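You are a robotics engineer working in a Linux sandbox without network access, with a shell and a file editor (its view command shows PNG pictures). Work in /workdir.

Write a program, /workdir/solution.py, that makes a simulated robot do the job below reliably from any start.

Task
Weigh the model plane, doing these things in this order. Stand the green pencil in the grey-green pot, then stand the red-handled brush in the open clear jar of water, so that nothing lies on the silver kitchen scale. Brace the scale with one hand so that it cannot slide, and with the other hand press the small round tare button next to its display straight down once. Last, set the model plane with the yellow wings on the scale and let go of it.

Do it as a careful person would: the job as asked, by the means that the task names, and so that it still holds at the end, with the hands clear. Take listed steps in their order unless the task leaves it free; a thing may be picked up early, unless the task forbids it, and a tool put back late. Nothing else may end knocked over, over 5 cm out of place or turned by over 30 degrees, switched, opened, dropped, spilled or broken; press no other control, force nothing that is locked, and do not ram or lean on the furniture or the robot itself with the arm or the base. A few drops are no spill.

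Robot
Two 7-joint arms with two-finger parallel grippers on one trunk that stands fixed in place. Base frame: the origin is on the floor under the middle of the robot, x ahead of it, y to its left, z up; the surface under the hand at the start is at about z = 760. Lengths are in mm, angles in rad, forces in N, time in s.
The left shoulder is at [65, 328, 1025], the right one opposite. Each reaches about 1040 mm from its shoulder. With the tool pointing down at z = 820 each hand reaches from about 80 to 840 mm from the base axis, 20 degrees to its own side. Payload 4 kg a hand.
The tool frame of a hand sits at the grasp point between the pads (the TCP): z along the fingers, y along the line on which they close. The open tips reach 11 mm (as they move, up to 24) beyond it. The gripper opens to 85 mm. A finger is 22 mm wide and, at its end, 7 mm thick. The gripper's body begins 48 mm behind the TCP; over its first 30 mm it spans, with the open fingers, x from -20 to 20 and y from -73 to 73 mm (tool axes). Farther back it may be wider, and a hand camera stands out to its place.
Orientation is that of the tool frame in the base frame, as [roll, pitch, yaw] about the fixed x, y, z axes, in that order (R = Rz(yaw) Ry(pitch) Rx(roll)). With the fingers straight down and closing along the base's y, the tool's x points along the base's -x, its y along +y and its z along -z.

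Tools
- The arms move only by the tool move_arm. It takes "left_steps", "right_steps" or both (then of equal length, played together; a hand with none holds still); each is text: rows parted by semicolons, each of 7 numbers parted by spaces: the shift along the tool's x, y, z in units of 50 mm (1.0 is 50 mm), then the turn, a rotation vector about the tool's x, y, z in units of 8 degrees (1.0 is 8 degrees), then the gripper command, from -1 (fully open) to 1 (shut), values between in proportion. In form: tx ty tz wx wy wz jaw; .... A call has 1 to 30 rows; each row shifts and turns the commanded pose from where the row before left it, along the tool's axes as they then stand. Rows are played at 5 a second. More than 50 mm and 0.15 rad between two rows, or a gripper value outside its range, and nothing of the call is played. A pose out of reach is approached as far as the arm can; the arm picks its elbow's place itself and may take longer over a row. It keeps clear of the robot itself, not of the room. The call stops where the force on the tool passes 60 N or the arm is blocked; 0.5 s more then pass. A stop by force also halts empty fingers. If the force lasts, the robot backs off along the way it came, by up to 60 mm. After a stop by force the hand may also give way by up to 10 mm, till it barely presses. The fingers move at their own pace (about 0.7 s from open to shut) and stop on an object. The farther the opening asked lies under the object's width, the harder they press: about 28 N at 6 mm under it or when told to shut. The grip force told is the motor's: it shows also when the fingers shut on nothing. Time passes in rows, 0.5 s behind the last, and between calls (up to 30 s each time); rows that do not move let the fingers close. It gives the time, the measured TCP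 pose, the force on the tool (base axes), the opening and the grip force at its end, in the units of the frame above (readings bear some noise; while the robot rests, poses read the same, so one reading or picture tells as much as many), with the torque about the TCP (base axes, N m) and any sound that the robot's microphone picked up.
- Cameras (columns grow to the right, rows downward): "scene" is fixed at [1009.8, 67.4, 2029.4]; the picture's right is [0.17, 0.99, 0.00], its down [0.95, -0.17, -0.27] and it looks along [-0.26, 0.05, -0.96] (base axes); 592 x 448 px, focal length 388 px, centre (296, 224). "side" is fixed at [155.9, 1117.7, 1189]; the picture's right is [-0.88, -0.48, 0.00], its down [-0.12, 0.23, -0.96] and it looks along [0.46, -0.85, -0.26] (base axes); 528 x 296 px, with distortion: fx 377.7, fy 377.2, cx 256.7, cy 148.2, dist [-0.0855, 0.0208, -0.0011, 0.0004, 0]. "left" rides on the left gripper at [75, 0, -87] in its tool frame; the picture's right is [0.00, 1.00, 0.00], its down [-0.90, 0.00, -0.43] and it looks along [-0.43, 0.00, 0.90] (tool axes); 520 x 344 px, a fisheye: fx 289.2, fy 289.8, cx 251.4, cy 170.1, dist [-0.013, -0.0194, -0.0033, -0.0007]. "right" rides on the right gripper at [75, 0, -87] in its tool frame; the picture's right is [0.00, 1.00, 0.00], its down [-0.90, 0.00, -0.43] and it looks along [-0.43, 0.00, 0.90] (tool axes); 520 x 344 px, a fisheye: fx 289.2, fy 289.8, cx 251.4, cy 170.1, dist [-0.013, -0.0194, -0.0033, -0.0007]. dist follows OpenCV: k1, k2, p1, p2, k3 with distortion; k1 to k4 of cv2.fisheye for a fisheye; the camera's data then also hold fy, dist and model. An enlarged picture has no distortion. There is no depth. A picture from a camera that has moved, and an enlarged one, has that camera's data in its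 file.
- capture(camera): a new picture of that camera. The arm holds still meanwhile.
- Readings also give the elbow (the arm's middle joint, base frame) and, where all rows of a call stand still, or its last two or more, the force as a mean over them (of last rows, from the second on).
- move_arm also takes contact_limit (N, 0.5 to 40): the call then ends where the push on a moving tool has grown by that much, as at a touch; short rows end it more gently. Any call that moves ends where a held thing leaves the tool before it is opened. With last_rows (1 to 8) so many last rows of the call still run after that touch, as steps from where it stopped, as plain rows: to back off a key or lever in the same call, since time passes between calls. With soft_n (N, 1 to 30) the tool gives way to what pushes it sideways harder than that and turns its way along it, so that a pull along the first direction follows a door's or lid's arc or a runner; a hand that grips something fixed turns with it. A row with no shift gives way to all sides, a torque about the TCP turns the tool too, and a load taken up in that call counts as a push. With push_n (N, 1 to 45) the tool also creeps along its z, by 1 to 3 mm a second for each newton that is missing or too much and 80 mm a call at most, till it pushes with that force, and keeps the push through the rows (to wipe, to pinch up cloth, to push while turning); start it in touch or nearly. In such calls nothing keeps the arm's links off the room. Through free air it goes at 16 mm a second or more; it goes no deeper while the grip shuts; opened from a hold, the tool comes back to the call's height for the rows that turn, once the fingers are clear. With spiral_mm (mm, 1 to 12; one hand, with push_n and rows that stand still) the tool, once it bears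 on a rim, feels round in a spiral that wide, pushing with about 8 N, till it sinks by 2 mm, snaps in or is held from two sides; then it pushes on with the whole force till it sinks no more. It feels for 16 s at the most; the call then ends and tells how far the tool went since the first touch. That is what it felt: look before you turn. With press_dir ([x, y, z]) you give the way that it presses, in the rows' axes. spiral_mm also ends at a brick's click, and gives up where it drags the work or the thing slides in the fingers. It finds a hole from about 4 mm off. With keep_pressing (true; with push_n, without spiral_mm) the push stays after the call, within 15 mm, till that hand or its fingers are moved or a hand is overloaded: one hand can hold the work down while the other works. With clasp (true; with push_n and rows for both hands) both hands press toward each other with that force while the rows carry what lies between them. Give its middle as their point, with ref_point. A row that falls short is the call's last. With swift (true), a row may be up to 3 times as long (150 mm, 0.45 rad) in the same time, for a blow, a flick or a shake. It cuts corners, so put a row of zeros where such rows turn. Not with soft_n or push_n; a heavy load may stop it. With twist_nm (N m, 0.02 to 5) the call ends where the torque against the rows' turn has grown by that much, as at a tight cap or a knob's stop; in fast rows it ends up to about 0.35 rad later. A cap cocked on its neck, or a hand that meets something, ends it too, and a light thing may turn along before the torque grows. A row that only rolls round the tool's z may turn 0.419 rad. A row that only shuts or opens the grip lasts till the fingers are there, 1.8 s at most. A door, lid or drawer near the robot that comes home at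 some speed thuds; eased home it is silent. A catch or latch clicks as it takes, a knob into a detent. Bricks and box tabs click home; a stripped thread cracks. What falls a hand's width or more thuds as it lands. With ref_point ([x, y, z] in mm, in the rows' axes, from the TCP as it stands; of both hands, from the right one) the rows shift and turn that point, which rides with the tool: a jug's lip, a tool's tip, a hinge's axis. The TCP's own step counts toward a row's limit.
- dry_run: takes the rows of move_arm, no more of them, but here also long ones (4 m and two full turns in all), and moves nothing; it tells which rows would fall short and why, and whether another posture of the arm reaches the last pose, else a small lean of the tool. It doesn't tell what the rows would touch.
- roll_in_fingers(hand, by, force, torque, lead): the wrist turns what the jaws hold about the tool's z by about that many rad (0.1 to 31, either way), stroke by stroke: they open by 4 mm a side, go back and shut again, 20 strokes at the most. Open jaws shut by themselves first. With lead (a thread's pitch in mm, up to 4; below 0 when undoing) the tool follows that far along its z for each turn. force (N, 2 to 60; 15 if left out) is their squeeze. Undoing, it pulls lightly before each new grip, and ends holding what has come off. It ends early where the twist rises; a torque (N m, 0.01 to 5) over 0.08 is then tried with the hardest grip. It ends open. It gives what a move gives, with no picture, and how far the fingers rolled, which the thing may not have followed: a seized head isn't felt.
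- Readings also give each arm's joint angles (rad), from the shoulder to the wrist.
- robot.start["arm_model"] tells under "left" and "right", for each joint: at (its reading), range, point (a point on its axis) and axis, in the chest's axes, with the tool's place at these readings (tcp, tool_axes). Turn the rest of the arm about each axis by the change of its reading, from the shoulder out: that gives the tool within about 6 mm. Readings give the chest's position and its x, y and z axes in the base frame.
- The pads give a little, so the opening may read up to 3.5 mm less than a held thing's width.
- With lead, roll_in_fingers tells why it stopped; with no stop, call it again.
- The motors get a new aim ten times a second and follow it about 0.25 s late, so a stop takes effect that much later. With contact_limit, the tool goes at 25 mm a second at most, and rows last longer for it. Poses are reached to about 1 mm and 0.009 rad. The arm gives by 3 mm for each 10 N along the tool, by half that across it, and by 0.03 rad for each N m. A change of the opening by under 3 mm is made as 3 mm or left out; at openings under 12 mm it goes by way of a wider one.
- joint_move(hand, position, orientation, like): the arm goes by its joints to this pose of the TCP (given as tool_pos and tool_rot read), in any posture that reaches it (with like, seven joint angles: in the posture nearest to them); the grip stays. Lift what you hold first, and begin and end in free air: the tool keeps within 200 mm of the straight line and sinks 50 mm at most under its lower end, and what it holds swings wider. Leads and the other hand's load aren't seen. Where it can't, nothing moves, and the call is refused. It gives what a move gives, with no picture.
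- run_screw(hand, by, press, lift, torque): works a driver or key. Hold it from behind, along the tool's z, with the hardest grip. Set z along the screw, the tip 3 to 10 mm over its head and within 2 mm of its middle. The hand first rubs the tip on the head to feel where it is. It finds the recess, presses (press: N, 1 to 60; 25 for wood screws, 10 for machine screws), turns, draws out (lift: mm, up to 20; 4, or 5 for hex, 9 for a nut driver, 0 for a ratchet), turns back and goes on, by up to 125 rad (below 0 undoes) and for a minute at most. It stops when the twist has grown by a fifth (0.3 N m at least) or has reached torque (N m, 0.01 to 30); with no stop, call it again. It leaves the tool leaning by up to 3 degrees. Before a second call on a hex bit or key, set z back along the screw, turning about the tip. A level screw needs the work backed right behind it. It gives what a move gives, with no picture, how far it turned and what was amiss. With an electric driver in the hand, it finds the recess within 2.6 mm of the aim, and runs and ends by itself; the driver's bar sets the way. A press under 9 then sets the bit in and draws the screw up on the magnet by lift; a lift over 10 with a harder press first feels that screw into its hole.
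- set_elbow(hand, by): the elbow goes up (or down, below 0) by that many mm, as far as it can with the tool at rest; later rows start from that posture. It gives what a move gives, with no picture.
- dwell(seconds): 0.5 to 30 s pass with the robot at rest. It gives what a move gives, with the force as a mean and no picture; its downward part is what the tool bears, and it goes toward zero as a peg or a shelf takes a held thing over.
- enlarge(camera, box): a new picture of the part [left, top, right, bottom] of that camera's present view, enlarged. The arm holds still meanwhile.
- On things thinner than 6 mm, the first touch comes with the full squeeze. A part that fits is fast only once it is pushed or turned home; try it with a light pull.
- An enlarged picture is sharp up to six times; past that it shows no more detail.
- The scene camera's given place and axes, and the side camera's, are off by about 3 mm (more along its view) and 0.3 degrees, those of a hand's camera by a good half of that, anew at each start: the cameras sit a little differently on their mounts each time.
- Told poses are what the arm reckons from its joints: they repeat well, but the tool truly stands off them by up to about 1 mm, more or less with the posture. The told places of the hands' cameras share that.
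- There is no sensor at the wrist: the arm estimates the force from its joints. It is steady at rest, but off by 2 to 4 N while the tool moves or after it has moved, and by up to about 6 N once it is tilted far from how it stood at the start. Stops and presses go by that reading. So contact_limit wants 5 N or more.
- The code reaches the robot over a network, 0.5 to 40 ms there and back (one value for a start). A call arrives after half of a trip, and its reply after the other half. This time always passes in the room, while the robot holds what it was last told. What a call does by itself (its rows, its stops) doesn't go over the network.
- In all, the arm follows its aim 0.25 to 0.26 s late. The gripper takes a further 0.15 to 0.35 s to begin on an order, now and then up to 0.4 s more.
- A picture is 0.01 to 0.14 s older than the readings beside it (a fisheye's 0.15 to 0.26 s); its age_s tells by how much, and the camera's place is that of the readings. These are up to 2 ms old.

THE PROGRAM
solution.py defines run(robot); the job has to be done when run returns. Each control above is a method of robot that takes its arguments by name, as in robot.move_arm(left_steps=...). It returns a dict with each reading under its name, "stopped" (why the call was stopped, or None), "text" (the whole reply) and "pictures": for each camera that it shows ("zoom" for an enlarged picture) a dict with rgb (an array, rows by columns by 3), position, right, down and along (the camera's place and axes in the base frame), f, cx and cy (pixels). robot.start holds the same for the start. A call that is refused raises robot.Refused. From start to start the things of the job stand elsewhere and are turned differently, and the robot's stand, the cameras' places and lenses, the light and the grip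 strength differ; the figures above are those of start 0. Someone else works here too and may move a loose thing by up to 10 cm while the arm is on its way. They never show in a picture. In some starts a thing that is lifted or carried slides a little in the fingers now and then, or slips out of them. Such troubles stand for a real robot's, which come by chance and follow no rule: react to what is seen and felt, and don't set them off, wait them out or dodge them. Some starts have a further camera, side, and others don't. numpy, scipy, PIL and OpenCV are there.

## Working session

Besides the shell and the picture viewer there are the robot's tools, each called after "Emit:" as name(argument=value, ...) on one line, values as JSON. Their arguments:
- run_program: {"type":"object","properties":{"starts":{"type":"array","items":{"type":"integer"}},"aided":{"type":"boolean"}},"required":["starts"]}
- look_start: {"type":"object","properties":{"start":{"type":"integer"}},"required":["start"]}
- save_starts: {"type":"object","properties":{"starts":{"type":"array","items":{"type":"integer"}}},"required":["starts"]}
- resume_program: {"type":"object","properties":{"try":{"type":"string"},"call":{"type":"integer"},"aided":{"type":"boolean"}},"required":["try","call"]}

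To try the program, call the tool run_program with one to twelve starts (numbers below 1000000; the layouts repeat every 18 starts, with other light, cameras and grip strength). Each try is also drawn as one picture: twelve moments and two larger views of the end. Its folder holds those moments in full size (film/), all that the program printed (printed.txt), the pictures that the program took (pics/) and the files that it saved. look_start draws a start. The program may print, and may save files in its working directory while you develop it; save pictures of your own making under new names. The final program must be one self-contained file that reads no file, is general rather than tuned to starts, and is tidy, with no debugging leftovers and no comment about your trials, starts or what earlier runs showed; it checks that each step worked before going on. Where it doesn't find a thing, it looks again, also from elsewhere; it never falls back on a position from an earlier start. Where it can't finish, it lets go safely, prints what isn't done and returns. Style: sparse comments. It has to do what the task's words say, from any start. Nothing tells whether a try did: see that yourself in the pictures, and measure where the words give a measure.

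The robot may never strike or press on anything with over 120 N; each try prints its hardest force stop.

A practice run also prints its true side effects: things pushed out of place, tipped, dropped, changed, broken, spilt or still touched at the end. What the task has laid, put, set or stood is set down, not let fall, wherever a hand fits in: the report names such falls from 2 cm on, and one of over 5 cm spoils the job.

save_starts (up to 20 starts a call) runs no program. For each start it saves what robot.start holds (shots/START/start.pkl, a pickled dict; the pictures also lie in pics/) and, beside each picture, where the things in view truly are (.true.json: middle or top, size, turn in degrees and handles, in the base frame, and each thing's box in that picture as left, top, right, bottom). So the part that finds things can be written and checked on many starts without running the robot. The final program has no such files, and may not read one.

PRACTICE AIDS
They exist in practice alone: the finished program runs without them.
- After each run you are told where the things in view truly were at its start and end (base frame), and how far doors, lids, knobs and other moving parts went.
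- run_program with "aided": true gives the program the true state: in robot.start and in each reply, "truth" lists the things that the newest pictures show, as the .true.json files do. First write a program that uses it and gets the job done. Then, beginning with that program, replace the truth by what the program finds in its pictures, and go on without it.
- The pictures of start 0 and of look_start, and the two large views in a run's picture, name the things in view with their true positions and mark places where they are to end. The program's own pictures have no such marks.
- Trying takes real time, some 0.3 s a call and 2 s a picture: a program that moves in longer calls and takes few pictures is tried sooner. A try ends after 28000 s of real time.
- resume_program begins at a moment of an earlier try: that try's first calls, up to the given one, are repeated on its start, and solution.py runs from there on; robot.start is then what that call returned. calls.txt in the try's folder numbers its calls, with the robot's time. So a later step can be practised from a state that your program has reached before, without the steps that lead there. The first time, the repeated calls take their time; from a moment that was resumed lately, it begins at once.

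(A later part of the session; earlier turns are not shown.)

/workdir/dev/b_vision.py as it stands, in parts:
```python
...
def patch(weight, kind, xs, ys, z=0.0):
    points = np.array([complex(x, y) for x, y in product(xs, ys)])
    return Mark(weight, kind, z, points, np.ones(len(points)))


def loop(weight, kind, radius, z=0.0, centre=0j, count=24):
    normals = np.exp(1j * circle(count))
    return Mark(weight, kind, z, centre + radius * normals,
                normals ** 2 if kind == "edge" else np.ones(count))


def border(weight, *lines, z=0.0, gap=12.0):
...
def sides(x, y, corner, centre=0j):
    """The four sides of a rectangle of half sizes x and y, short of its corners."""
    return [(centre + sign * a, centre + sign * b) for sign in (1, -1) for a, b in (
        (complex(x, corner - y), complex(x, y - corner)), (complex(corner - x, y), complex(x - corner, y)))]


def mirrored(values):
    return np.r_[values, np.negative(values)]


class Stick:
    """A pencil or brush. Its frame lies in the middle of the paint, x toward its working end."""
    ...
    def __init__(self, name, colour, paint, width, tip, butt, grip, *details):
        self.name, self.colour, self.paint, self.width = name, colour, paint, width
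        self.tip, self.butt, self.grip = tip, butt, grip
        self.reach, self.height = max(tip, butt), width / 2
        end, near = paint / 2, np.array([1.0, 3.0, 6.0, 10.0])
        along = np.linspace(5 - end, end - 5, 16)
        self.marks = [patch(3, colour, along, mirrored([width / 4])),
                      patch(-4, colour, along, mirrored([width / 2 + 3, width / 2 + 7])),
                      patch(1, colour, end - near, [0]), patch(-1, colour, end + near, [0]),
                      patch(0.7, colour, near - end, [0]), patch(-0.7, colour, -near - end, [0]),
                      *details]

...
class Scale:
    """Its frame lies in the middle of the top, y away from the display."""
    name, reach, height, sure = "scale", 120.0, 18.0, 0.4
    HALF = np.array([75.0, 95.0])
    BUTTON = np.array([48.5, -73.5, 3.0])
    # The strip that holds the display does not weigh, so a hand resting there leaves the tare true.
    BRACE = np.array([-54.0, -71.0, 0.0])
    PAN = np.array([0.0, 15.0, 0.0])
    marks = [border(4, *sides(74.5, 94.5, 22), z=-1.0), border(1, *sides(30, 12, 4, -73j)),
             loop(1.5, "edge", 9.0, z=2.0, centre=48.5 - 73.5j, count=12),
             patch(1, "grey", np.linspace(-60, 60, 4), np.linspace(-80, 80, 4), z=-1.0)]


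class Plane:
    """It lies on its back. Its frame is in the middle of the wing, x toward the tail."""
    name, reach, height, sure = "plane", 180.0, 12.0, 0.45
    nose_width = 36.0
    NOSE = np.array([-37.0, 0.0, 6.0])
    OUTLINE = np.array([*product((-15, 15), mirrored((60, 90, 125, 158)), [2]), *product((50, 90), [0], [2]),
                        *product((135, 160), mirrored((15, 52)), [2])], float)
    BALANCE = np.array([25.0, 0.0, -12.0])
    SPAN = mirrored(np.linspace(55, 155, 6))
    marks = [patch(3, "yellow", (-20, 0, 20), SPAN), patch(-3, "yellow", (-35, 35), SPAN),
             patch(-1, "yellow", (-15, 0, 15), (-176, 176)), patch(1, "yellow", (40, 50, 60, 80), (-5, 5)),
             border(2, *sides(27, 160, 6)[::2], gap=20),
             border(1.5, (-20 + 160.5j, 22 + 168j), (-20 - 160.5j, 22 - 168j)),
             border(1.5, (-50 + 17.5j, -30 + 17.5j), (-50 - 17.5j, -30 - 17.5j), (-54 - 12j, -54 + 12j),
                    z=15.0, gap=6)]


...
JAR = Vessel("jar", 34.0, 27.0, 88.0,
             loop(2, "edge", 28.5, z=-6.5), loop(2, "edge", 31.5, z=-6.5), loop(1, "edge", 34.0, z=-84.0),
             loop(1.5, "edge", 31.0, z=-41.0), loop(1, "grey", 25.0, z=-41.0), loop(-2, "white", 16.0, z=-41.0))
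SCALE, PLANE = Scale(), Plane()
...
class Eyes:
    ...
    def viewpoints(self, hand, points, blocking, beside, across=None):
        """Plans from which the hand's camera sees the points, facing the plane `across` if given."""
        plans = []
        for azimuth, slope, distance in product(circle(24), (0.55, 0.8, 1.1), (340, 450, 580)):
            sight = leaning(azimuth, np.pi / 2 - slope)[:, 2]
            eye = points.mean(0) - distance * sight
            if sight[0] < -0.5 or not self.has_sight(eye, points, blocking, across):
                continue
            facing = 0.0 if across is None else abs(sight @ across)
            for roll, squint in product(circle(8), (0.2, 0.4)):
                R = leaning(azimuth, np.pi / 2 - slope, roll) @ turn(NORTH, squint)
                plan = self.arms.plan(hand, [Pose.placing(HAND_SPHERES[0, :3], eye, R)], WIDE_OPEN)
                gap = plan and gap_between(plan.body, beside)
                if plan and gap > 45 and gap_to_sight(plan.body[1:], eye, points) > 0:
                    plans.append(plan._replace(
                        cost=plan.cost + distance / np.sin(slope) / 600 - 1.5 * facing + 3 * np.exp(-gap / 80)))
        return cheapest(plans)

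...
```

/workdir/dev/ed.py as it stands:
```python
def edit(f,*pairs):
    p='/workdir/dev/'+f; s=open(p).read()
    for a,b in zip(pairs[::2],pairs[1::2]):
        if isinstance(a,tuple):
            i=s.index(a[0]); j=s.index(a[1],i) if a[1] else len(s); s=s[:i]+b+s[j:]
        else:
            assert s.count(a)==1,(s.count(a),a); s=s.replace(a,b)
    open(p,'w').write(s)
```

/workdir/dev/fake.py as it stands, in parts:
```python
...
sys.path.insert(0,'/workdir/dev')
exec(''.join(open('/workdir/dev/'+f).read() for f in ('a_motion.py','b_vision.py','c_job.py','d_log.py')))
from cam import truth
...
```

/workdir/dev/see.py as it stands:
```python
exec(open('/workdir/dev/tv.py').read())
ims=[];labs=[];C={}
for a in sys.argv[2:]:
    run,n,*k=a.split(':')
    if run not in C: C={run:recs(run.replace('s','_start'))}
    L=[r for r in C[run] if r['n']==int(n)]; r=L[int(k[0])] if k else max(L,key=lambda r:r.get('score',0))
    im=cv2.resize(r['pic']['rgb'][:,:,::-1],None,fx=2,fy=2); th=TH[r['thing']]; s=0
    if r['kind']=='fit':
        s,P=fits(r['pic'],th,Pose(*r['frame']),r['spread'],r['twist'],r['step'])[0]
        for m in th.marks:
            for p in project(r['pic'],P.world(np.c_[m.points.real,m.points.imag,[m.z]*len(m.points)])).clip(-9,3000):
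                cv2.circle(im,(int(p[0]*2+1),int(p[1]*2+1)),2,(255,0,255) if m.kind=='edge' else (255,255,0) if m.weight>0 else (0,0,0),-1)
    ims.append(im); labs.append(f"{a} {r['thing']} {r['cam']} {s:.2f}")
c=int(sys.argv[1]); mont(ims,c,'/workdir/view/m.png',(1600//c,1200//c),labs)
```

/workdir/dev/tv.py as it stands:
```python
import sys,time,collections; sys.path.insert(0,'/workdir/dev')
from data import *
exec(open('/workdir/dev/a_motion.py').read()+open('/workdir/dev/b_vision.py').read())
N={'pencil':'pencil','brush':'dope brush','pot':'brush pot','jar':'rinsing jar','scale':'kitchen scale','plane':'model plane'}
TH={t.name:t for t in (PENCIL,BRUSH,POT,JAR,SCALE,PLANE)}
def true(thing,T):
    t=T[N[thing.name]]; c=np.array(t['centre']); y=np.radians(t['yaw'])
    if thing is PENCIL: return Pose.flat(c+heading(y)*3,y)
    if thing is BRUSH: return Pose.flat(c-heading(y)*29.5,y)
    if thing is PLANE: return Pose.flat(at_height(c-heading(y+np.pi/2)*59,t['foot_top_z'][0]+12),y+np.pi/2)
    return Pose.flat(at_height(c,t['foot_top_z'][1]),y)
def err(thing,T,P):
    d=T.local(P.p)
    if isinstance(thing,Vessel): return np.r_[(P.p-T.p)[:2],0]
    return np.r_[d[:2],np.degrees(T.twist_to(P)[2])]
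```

View /workdir/view/m.png

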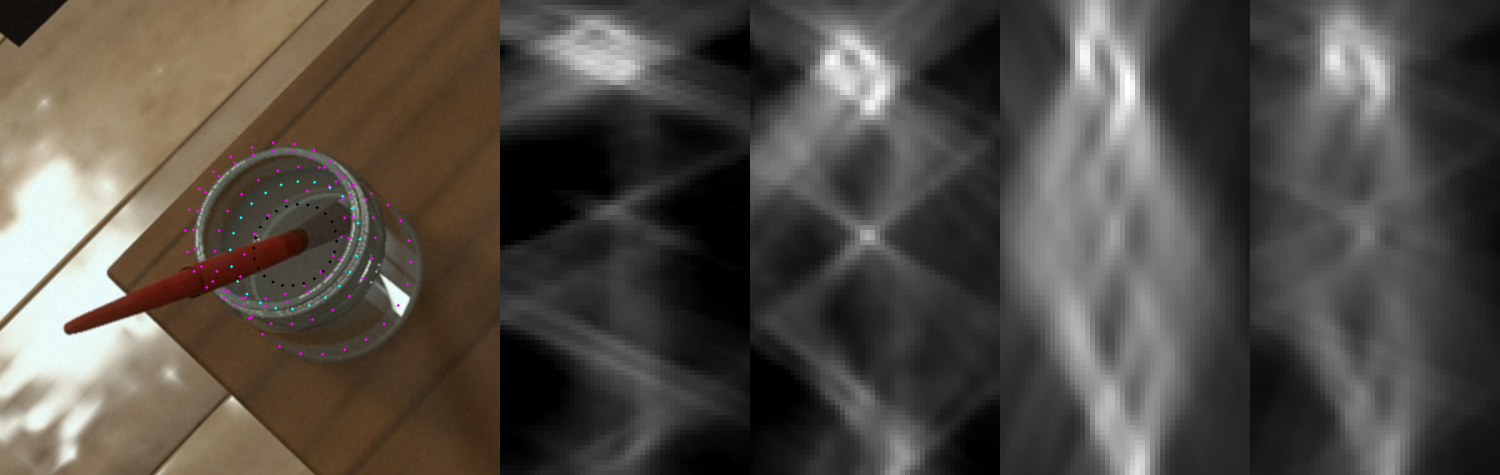

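```bash
cd /workdir/dev; python3 - <<'E'
from ed import edit
edit('b_vision.py',
'''    marks = [border(4, *sides(74.5, 94.5, 22), z=-1.0), border(1, *sides(30, 12, 4, -73j)),
             loop(1.5, "edge", 9.0, z=2.0, centre=48.5 - 73.5j, count=12),''',
'''    marks = [border(3, *sides(74.5, 94.5, 22), z=-1.0, gap=16), border(1, *sides(30, 12, 4, -73j)),
             border(1.5, *flanks(67 + 90.5j, 70.5 + 87j), *flanks(-67 + 90.5j, -70.5 + 87j), z=-1.0),
             loop(1.5, "edge", 9.0, z=2.0, centre=48.5 - 73.5j, count=12),''',
'def mirrored(','''def flanks(*corners):
    """A line through the corners, and its mirror image in the x axis."""
    return [pair for line in (corners, np.conj(corners)) for pair in zip(line, line[1:])]


def mirrored(''',
'border(1.5, (-20 + 160.5j, 22 + 168j), (-20 - 160.5j, 22 - 168j))','border(1.5, *flanks(-20 + 160.5j, 22 + 168j))',
('             border(1.5, (-50 + 17.5j','POT = '),'''             border(1.5, *flanks(-52 + 17.5j, -30 + 17.5j), z=15.0, gap=6),
             border(1.5, *flanks(35 + 17j, 60 + 16j, 120 + 8j), z=15.0)]


PENCIL = Stick("pencil", "green", 136.0, 7.5, 84.0, 90.0, -60.0, patch(0.4, "red", (-88, -85, -82), [0]),
               border(1.5, *flanks(-40 + 3.7j, 64 + 3.7j)),
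               border(1, *flanks(-88 + 3.7j, -76 + 3.7j), *flanks(73 + 3j, 79 + 1.5j), (-91 - 1j, -91 + 1j), gap=4))
BRUSH = Stick("brush", "red", 131.0, 9.5, 124.5, 65.5, -26.0,
              border(1.5, *flanks(-60 + 2.5j, 5 + 5.2j, 40 + 5.4j, 64 + 4j), gap=16),
              border(1.5, *flanks(72 + 4j, 110 + 6.5j, 120 + 6.5j), gap=8))
''',
'patch(3, colour, along, mirrored([width / 4]))','patch(3, colour, along, mirrored([width / 5]))',
'loop(2, "edge", 28.5, z=-6.5), loop(2, "edge", 31.5, z=-6.5), loop(1, "edge", 34.0, z=-84.0)','loop(2, "edge", 28.2, z=-6.0), loop(2, "edge", 31.8, z=-7.0), loop(1, "edge", 34.0, z=-85.0)',
'loop(1.5, "edge", 31.0, z=-41.0)','loop(1.5, "edge", 31.5, z=-41.0)',
'/ 600 - 1.5 * facing + 3 * np.exp(-gap / 80)','/ 600 + 1.5 * (squint - facing)\n                        + 3 * np.exp(-gap / 80)')
E
python3 replay.py '011*' 1; python3 see.py 3 011s10:10 011s9:135 011s10:129
```

```text
brush hand pos 19 low 0.75@011s10:63 0.76@011s9:59 med 0.83 bias [ 3.5 -1.8 -0. ] sd [2.6 1.9 0.4] worst [9.8 2.1 0.7] 0.77@011s3:61
brush inhand pos 12 low 0.45@011s12:75 0.54@011s12:74 med 0.65 bias [4.6 1.4 0. ] sd [5.1 2.  0. ] worst [10.  -2.6  0. ] 0.70@011s9:70
    brush scene flip 7 high 0.70@011s10:57 0.69@011s8:189 0.69@011s8:322
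brush scene pos 8 low 0.79@011s12:53 0.82@011s9:54 med 0.84 bias [-6.1 -4.6 -0. ] sd [4.9 4.8 0.4] worst [-4.6  8.8 -0.2] 0.86@011s10:57
    jar hand neg 52 high 0.27@011s8:176 0.27@011s8:176 0.27@011s8:109
jar hand pos 8 low 0.48@011s12:77 0.48@011s3:74 med 0.52 bias [0. 0. 0.] sd [2.9 2.9 0. ] worst [3. 5. 0.] 0.48@011s12:77
    jar scene neg 27 high 0.27@011s9:6 0.27@011s9:6 0.25@011s8:52
jar scene pos 26 low 0.38@011s9:91 0.38@011s9:91 med 0.65 bias [-1.  -1.5  0. ] sd [4.3 2.4 0. ] worst [8. 3. 0.] 0.61@011s10:85
pencil hand pos 21 low 0.76@011s11:143 0.77@011s11:22 med 0.79 bias [ 3.  -1.9  0. ] sd [2.2 1.4 0.4] worst [ 8.9 -1.1  0. ] 0.77@011s11:22
pencil inhand pos 15 low 0.68@011s10:37 0.69@011s10:34 med 0.77 bias [3.8 1.3 0. ] sd [2.2 1.7 0. ] worst [4.8 5.2 0. ] 0.75@011s11:244
    pencil scene flip 11 high 0.81@011s11:16 0.80@011s11:92 0.80@011s11:228
    pencil scene neg 4 high 0.32@011s8:14 0.31@011s8:15 0.29@011s8:15
pencil scene pos 11 low 0.68@011s3:13 0.82@011s9:14 med 0.85 bias [ 1.9 -5.   0. ] sd [3.9 4.5 0.2] worst [-1.4  8.9 -0.1] 0.85@011s10:15
    pencil scene slid 2 high 0.54@011s3:12 0.52@011s3:12
plane hand pos 10 low 0.60@011s12:171 0.60@011s12:142 med 0.64 bias [-0.5 -0.8 -0.3] sd [1.2 1.5 0.3] worst [ 2.4 -3.9 -0.5] 0.65@011s9:135
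    plane scene flip 11 high 0.57@011s12:163 0.54@011s12:133 0.52@011s9:165
plane scene pos 11 low 0.58@011s10:131 0.59@011s3:132 med 0.68 bias [ 2.7 -2.1 -0.3] sd [4.  4.6 0.3] worst [  8.3 -11.   -0.7] 0.58@011s10:131
pot hand pos 14 low 0.40@011s10:39 0.44@011s3:36 med 0.56 bias [ 0. -2.  0.] sd [2.  2.7 0. ] worst [-4. -8.  0.] 0.55@011s8:32
    pot scene neg 8 high 0.35@011s12:5 0.35@011s12:5 0.34@011s8:6
pot scene pos 18 low 0.62@011s12:42 0.62@011s12:42 med 0.66 bias [0. 0. 0.] sd [4.4 2.9 0. ] worst [8. 5. 0.] 0.65@011s10:50
scale hand pos 19 low 0.39@011s3:149 0.44@011s10:149 med 0.56 bias [-0.  -0.   0.1] sd [2.3 1.8 0.8] worst [ 3.9 -2.   0.7] 0.56@011s3:101
    scale scene flip 13 high 0.58@011s12:51 0.56@011s12:9 0.56@011s3:51
    scale scene neg 16 high 0.36@011s10:13 0.36@011s11:13 0.36@011s10:11
scale scene pos 16 low 0.43@011s9:163 0.54@011s12:198 med 0.71 bias [ 1.  -2.   0.1] sd [1.8 5.3 0.3] worst [ 1.5 11.6  0. ] 0.69@011s10:10
```

View /workdir/view/m.png

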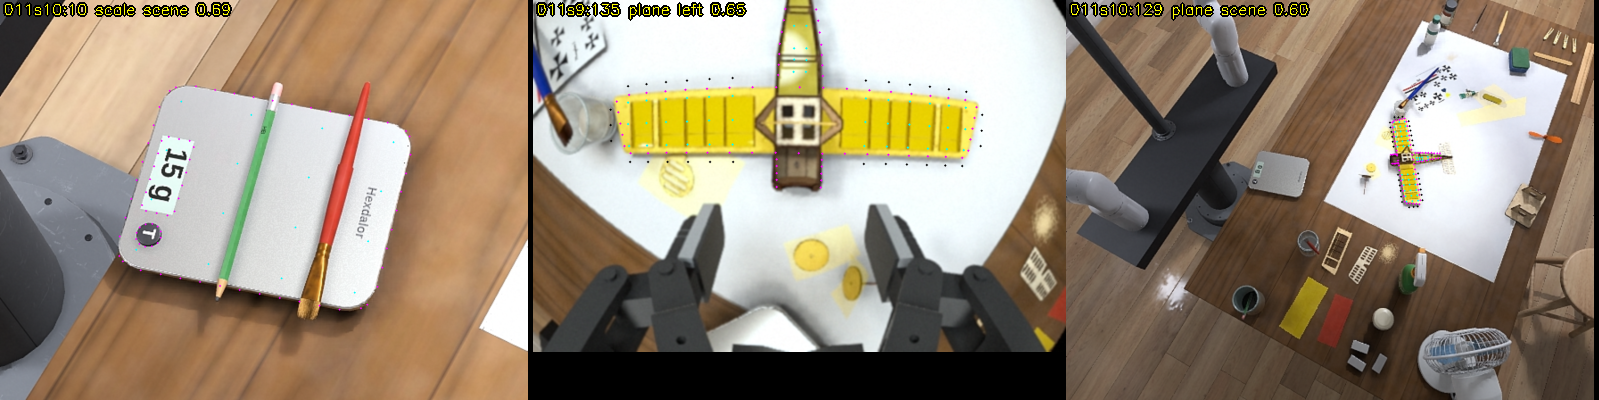

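```bash
cd /workdir && wc -l dev/*.py && cat dev/a_motion.py
```

```text
  398 dev/a_motion.py
  326 dev/b_vision.py
  471 dev/c_job.py
   37 dev/cam.py
   72 dev/d_log.py
   11 dev/data.py
   17 dev/dbg.py
   31 dev/e_truth.py
    8 dev/ed.py
   60 dev/fake.py
   59 dev/lib0.py
   16 dev/mont.py
   81 dev/old_b.py
   31 dev/replay.py
   14 dev/see.py
    9 dev/summ.py
   28 dev/test_plan.py
   15 dev/tv.py
 1684 total
"""Weigh the model plane: clear the scale, tare it while bracing it, set the plane on it."""
from collections import namedtuple
from contextlib import suppress
from functools import partial
from itertools import product
from operator import itemgetter

import cv2
import numpy as np
from scipy.spatial.transform import Rotation

TABLE = 760.0
CLUTTER = 85.0
EAST, NORTH, UP = np.eye(3)
HANDS = ("left", "right")
OTHER = {"left": "right", "right": "left"}
WIDE_OPEN = 85.0
FINGERTIP = np.array([0.0, 0.0, 24.2])
# Spheres (x, y, z, radius) round the hand in the tool frame: camera, knuckles, body, wrist.
HAND_SPHERES = np.array([
    [75, 0, -95, 30], [0, 45, -42, 28], [0, -45, -42, 28], [0, 0, -95, 45],
    [0, 0, -160, 50], [45, 0, -175, 45], [0, 0, -235, 50]], float)
TRUNK = [(0.0, 0.0, 70.0, 2200.0)]


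class Trouble(Exception):
    """A step did not go as planned."""


# ---------------------------------------------------------------- geometry

def unit(v):
    return np.asarray(v, float) / np.linalg.norm(v)


def heading(angle):
    return np.array([np.cos(angle), np.sin(angle), 0.0])


def bearing(v):
    return float(np.arctan2(v[1], v[0]))


def at_height(point, z):
    return np.array([point[0], point[1], z], float)


def apart(a, b):
    return float(np.hypot(a[0] - b[0], a[1] - b[1]))


def turn(axis, angle):
    return Rotation.from_rotvec(np.asarray(axis) * angle).as_matrix()


def circle(count):
    return np.arange(count) * 2 * np.pi / count


def leaning(azimuth, tilt, roll=0.0):
    """Tool axes with the fingers tilted toward azimuth; at roll 0 the camera is on that side."""
    return Rotation.from_euler("ZYZ", [azimuth, np.pi - tilt, np.pi + roll]).as_matrix()


def lowest_corner(R):
    """The lowest point of the fingertips, in the tool frame, for a tool with these axes."""
    return FINGERTIP - EAST * 11 * np.sign(R[2, 0])


class Pose(namedtuple("Pose", "p R")):
    @classmethod
    def placing(cls, local, target, R):
        """The pose with axes R that brings the point `local` of its frame to `target`."""
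        return cls(np.asarray(target, float) - R @ local, R)

    @classmethod
    def flat(cls, p, yaw):
        return cls(np.asarray(p, float), turn(UP, yaw))

    @property
    def yaw(self):
        return bearing(self.R[:, 0])

    def shifted(self, by):
        return Pose(self.p + by, self.R)

    def angles(self):
        """Roll, pitch and yaw about the fixed axes."""
        M = turn(UP, -self.yaw) @ self.R
        return [float(np.arctan2(-M[1, 2], M[1, 1])), float(np.arctan2(-M[2, 0], M[0, 0])), self.yaw]

    def world(self, local):
        return np.asarray(local, float) @ self.R.T + self.p

    def local(self, point):
        return (np.asarray(point, float) - self.p) @ self.R

    def carrying(self, inner):
        return Pose(self.world(inner.p), self.R @ inner.R)

    def twist_to(self, other):
        return Rotation.from_matrix(self.R.T @ other.R).as_rotvec()

    def near(self, other, mm, rad):
        return (np.linalg.norm(self.p - other.p) < mm
                and np.linalg.norm(self.twist_to(other)) < rad)


def spheres(points, radius):
    points = np.reshape(points, (-1, 3))
    return np.column_stack([points, np.broadcast_to(radius, len(points))])


def gap_to_posts(balls, posts):
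    """Least gap between spheres and upright cylinders given as (x, y, radius, top)."""
    posts = np.asarray(posts, float)
    side = np.linalg.norm(balls[:, None, :2] - posts[:, :2], axis=2) - posts[:, 2]
    above = balls[:, None, 2] - posts[:, 3]
    return float((np.hypot(side.clip(0), above.clip(0)) - balls[:, 3:]).min())


def gap_between(a, b):
    return float((np.linalg.norm(a[:, None, :3] - b[:, :3], axis=2) - a[:, 3:] - b[:, 3]).min())


def gap_to_sight(balls, eye, points):
    """Least gap between spheres and the lines of sight from the eye to the points."""
    rays = np.reshape(points, (-1, 3)) - eye
    offset = balls[:, None, :3] - eye
    share = ((offset * rays).sum(2) / (rays ** 2).sum(1)).clip(0, 1)
    return float((np.linalg.norm(offset - share[..., None] * rays, axis=2) - balls[:, 3:]).min())


def ring(centre, radius, count=8):
    return np.array([centre + radius * heading(a) for a in circle(count)])


# ---------------------------------------------------------------- the arms

class Chain:
    """Kinematics of one arm."""

    def __init__(self, start, hand):
        model = start["arm_model"][hand]
        chest = Pose(np.array(start["chest position"]), np.array(start["chest axes"]).T)
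        self.at = np.array(model["at"])
        self.low, self.high = np.array(model["range"]).T
        self.low[3] += 0.2
        self.points = chest.world(model["point"])
        self.axes = np.array([unit(chest.R @ a) for a in model["axis"]])
        self.tool = Pose(chest.world(model["tcp"]), chest.R @ np.array(model["tool_axes"]).T)
        self.upright, points, axes = self.forward(np.zeros(7))
        self.signs = np.sign(axes.sum(1))
        self.shoulder = at_height(points[0], points[1, 2])
        self.lengths = np.diff([*points[1::2, 2], self.upright.p[2]])

    def forward(self, q):
        """The tool's pose and each joint's point and axis."""
        R, shift, points, axes = np.eye(3), np.zeros(3), [], []
        turns = Rotation.from_rotvec(self.axes * (q - self.at)[:, None]).as_matrix()
        for point, axis, step in zip(self.points, self.axes, turns):
            points.append(R @ point + shift)
            axes.append(R @ axis)
            R = R @ step
            shift = points[-1] - R @ point
        return Pose(R @ self.tool.p + shift, R @ self.tool.R), np.array(points), np.array(axes)

    def posture(self, pose, bend):
        """Joint angles with the elbow up and the wrist bent to one side (+1 or -1), or None."""
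        upper, fore, hand = self.lengths
        wrist = pose.p - hand * pose.R[:, 2] - self.shoulder
        cosine = (wrist @ wrist - upper ** 2 - fore ** 2) / (2 * upper * fore)
        if abs(cosine) > 1:
            return None
        swing, elbow = bearing(wrist), np.arccos(cosine)
        lift = (np.arctan2(np.hypot(*wrist[:2]), wrist[2])
                - np.arctan2(fore * np.sin(elbow), upper + fore * cosine))
        M = Rotation.from_euler("ZY", [swing, lift + elbow]).as_matrix().T @ pose.R @ self.upright.R.T
        q = self.signs * [swing, lift, 0.0, elbow, np.arctan2(bend * M[1, 2], bend * M[0, 2]),
                          bend * np.arccos(M[2, 2].clip(-1, 1)),
                          np.arctan2(bend * M[2, 1], -bend * M[2, 0])]
        return q if self.margin(q) > 0.1 and abs(swing) < 1.75 else None

    def margin(self, q):
        return float(min((q - self.low).min(), (self.high - q).min()))

    def follow(self, q, pose):
        """The joint angles that a straight move from q to the pose roughly ends in."""
        for _ in range(25):
            now, points, axes = self.forward(q)
            error = np.r_[(pose.p - now.p) / 300, now.R @ now.twist_to(pose)]
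            J = np.vstack([np.cross(axes, now.p - points).T / 300, axes.T])
            q = q + 0.3 * J.T @ np.linalg.solve(J @ J.T + 0.003 * np.eye(6), error)
        return q

    def body(self, q, opening, load=()):
        """Spheres round the hand, the arm's links, the fingers and the points of a load."""
        pose, points, _ = self.forward(q)
        fingers = [[0, side * (opening / 2 + 4), z] for side in (1, -1) for z in (-12, 10)]
        return np.vstack([spheres(pose.world(HAND_SPHERES[:, :3]), HAND_SPHERES[:, 3]),
                          spheres(np.linspace(points[5], points[3], 6), 55),
                          spheres(np.linspace(points[3], points[1], 7), 58),
                          spheres(pose.world([*fingers, *load]), 14)])


Plan = namedtuple("Plan", "cost hand bend poses postures body")


def cheapest(plans):
    return sorted((plan for plan in plans if plan), key=lambda plan: plan.cost)


class Arms:
    """Moves the two arms, clear of each other and of the things that stand on the table."""

    def __init__(self, robot):
        self.robot = robot
        self.readings = dict(robot.start)
        self.chain = {hand: Chain(robot.start, hand) for hand in HANDS}
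        self.aim = {hand: self.pose(hand) for hand in HANDS}
        self.asked = dict.fromkeys(HANDS, WIDE_OPEN)
        self.load = dict.fromkeys(HANDS, ())
        self.parked = dict.fromkeys(HANDS, False)
        self.posts = {"trunk": TRUNK}

    def pose(self, hand):
        return Pose(np.array(self.readings[hand + "_tool_pos"], float),
                    Rotation.from_euler("xyz", self.readings[hand + "_tool_rot"]).as_matrix())

    def joints(self, hand):
        return np.array(self.readings[hand + "_joint angles"], float)

    def lift_force(self, hand):
        return self.readings[hand + "_contact_force"][2]

    def opening(self, hand):
        return self.readings[hand + "_opening"]

    def squeeze(self, hand):
        return self.readings[hand + "_grip_force"]

    def holds(self, hand):
        return self.opening(hand) > 1.5 and self.squeeze(hand) > 3

    def body(self, hand):
        return self.chain[hand].body(self.joints(hand), self.asked[hand], self.load[hand])

    def obstacles(self, *skip):
        return np.vstack([posts for thing, posts in self.posts.items() if thing not in skip])

    def note(self, reply):
        self.readings.update(reply)
        return reply

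    def wait(self, seconds):
        return self.note(self.robot.dwell(seconds=seconds))

    def play(self, hand, poses, step=40.0, rest=0, **options):
        """Straight moves through the poses at `step` mm a row, then `rest` still rows."""
        rows, jaw, here = [], 1 - 2 * self.asked[hand] / WIDE_OPEN, self.aim[hand]
        for goal in poses:
            shift, twist = goal.p - here.p, here.twist_to(goal)
            count = int(max(np.linalg.norm(shift) / step, np.linalg.norm(twist) / 0.11)) + 1
            for i in range(count):
                R = here.R @ turn(twist, i / count)
                rows.append([*(shift @ R / count / 50), *(np.degrees(twist) / count / 8), jaw])
            here = goal
        rows += [[0] * 6 + [jaw]] * rest
        for first in range(0, len(rows), 30):
            text = "; ".join(" ".join(f"{x:.5f}" for x in row) for row in rows[first:first + 30])
            reply = self.note(self.robot.move_arm(**{hand + "_steps": text}, **options))
            if reply["stopped"]:
                break
        lost = reply["stopped"] or not here.near(self.pose(hand), 8, 0.04)
        self.aim[hand] = self.pose(hand) if lost else here
        self.parked[hand] &= not poses
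        return reply

    def confirm(self, hand, reply, goal):
        if len(self.load[hand]) and not self.holds(hand):
            raise Trouble("it slipped out of the fingers")
        if not goal.near(self.pose(hand), 8, 0.04):
            raise Trouble(f"the {hand} arm did not get there ({reply['stopped'] or 'out of reach'})")

    def move(self, hand, *poses, **options):
        self.confirm(hand, self.play(hand, poses, **options), poses[-1])

    def nudge(self, hand, by, **options):
        return self.play(hand, [self.aim[hand].shifted(by)], **options)

    def grip(self, hand, opening):
        if opening != self.asked[hand]:
            self.asked[hand] = opening
            self.play(hand, [], rest=2)

    def release(self, hand, opening):
        self.load[hand] = ()
        self.grip(hand, opening)

    def touch_down(self, hand, depth):
        """Sinks in small steps until the hand is borne; the aim is left where it just touches."""
        free = self.lift_force(hand)
        lag = self.pose(hand).p[2] - self.aim[hand].p[2]
        for _ in range(int(np.ceil(depth / 2.5))):
            self.nudge(hand, -2.5 * UP, rest=2)
            held_up = self.pose(hand).p[2] - self.aim[hand].p[2] - lag
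            push = self.lift_force(hand) - free
            if (held_up > 1.2 and push > 2.5) or push > 7:
                return self.aim[hand].shifted(UP * max(held_up, 0.0))
        return None

    def plan(self, hand, poses, opening, beside=None, skip=None):
        """The better posture for a run of poses near each other, or None if neither is clear."""
        chain, posts, plans = self.chain[hand], self.obstacles(skip), []
        for bend in (1, -1):
            qs = [chain.posture(pose, bend) for pose in poses]
            if any(q is None for q in qs) or np.abs(np.diff(qs, axis=0)).max(initial=0) > 1.7:
                continue
            body = np.vstack([chain.body(q, opening) for q in qs])
            bulk = body[body[:, 3] > 20]
            gaps = [gap_to_posts(body, posts), (bulk[:, 2] - bulk[:, 3]).min() - TABLE - 15]
            if beside is not None:
                gaps.append(gap_between(body, beside) - 15)
            if min(gaps) > 3:
                cost = (2 * np.exp(-min(map(chain.margin, qs)) / 0.25)
                        + 2 * np.exp(-min(abs(q[5]) for q in qs) / 0.3)
                        + 2 * np.exp(-np.array(gaps) / 25).sum()
                        + 0.1 * np.abs(qs[0] - self.joints(hand)).max() + 0.6 * (bend < 0))
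                plans.append(Plan(cost, hand, bend, poses, qs, body))
        return next(iter(cheapest(plans)), None)

    def sweep(self, hand, first, last, load, count=30):
        """Spheres round the arm all along a swing from one posture to another."""
        return np.vstack([self.chain[hand].body(q, self.asked[hand], load)
                          for q in np.linspace(first, last, count)])

    def way_is_clear(self, hand, first, last):
        swept = self.sweep(hand, first, last, self.load[hand])
        return (gap_to_posts(swept, self.obstacles()) > 25
                and (swept[:, 2] - swept[:, 3]).min() > TABLE + CLUTTER
                and gap_between(swept, self.body(OTHER[hand])) > 20)

    def swing(self, hand, last):
        """Turns all joints evenly to the posture, in legs that each keep near a straight line."""
        chain, first = self.chain[hand], self.joints(hand)
        path = np.array([chain.forward(q)[0].p for q in np.linspace(first, last, 15)])
        stray = np.linalg.norm(path - np.linspace(path[0], path[-1], 15), axis=1).max()
        if stray < 150 and path[:, 2].min() > min(path[0, 2], path[-1, 2]) - 35:
            end = chain.forward(last)[0]
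            with suppress(self.robot.Refused):
                reply = self.note(self.robot.joint_move(
                    hand=hand, position=end.p.tolist(), orientation=end.angles(), like=last.tolist()))
                self.parked[hand] = False
                self.aim[hand] = end if end.near(self.pose(hand), 4, 0.02) else self.pose(hand)
                self.confirm(hand, reply, end)
                return True
        return (np.abs(last - first).max() > 0.4 and self.swing(hand, (first + last) / 2)
                and self.swing(hand, last))

    def route_to(self, plan):
        """How far to rise, the posture to swing to and how far to come down; None if no way is clear."""
        chain, here = self.chain[plan.hand], self.aim[plan.hand]
        starts, ends = [], []
        for lift in range(0, 301, 50):
            first = chain.follow(self.joints(plan.hand), here.shifted(UP * lift))
            if chain.forward(first)[0].near(here.shifted(UP * lift), 5, 0.03):
                starts.append((lift, first))
            last = chain.posture(plan.poses[0].shifted(UP * lift), plan.bend)
            if last is not None:
                ends.append((lift, last))
        for (rise, first), (drop, last) in sorted(product(starts, ends), key=lambda w: w[0][0] + w[1][0]):
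            if self.way_is_clear(plan.hand, first, last):
                return rise, last, drop
        return None

    def take_up(self, plans, purpose):
        """Goes to the first pose of the best plan that there is a way to."""
        for plan in cheapest(plans)[:8]:
            rise, posture, drop = self.route_to(plan) or (0, None, 0)
            if rise:
                self.move(plan.hand, self.aim[plan.hand].shifted(UP * rise))
            if posture is not None and self.swing(plan.hand, posture):
                if drop:
                    self.move(plan.hand, plan.poses[0])
                return plan
        raise Trouble(f"no arm can get into place to {purpose}")

    def park(self, hand):
        """Swings the arm to its own side, out of the cameras' view of the table."""
        if not self.parked[hand]:
            chain, roll = self.chain[hand], self.joints(hand)[6]
            swing = np.sign(chain.shoulder[1]) * 1.3 * chain.signs[0]
            postures = [np.array([swing, lift, 0, 1.6, 0, 1.5, last]) for lift in (0.1, -0.15)
                        for last in (roll - roll.clip(-1.2, 1.2), roll.clip(-2.6, 2.6))]
            self.take_up([Plan(rank, hand, 1, [chain.forward(q)[0]], [q], None)
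                          for rank, q in enumerate(postures)], "rest")
            self.parked[hand] = True
```

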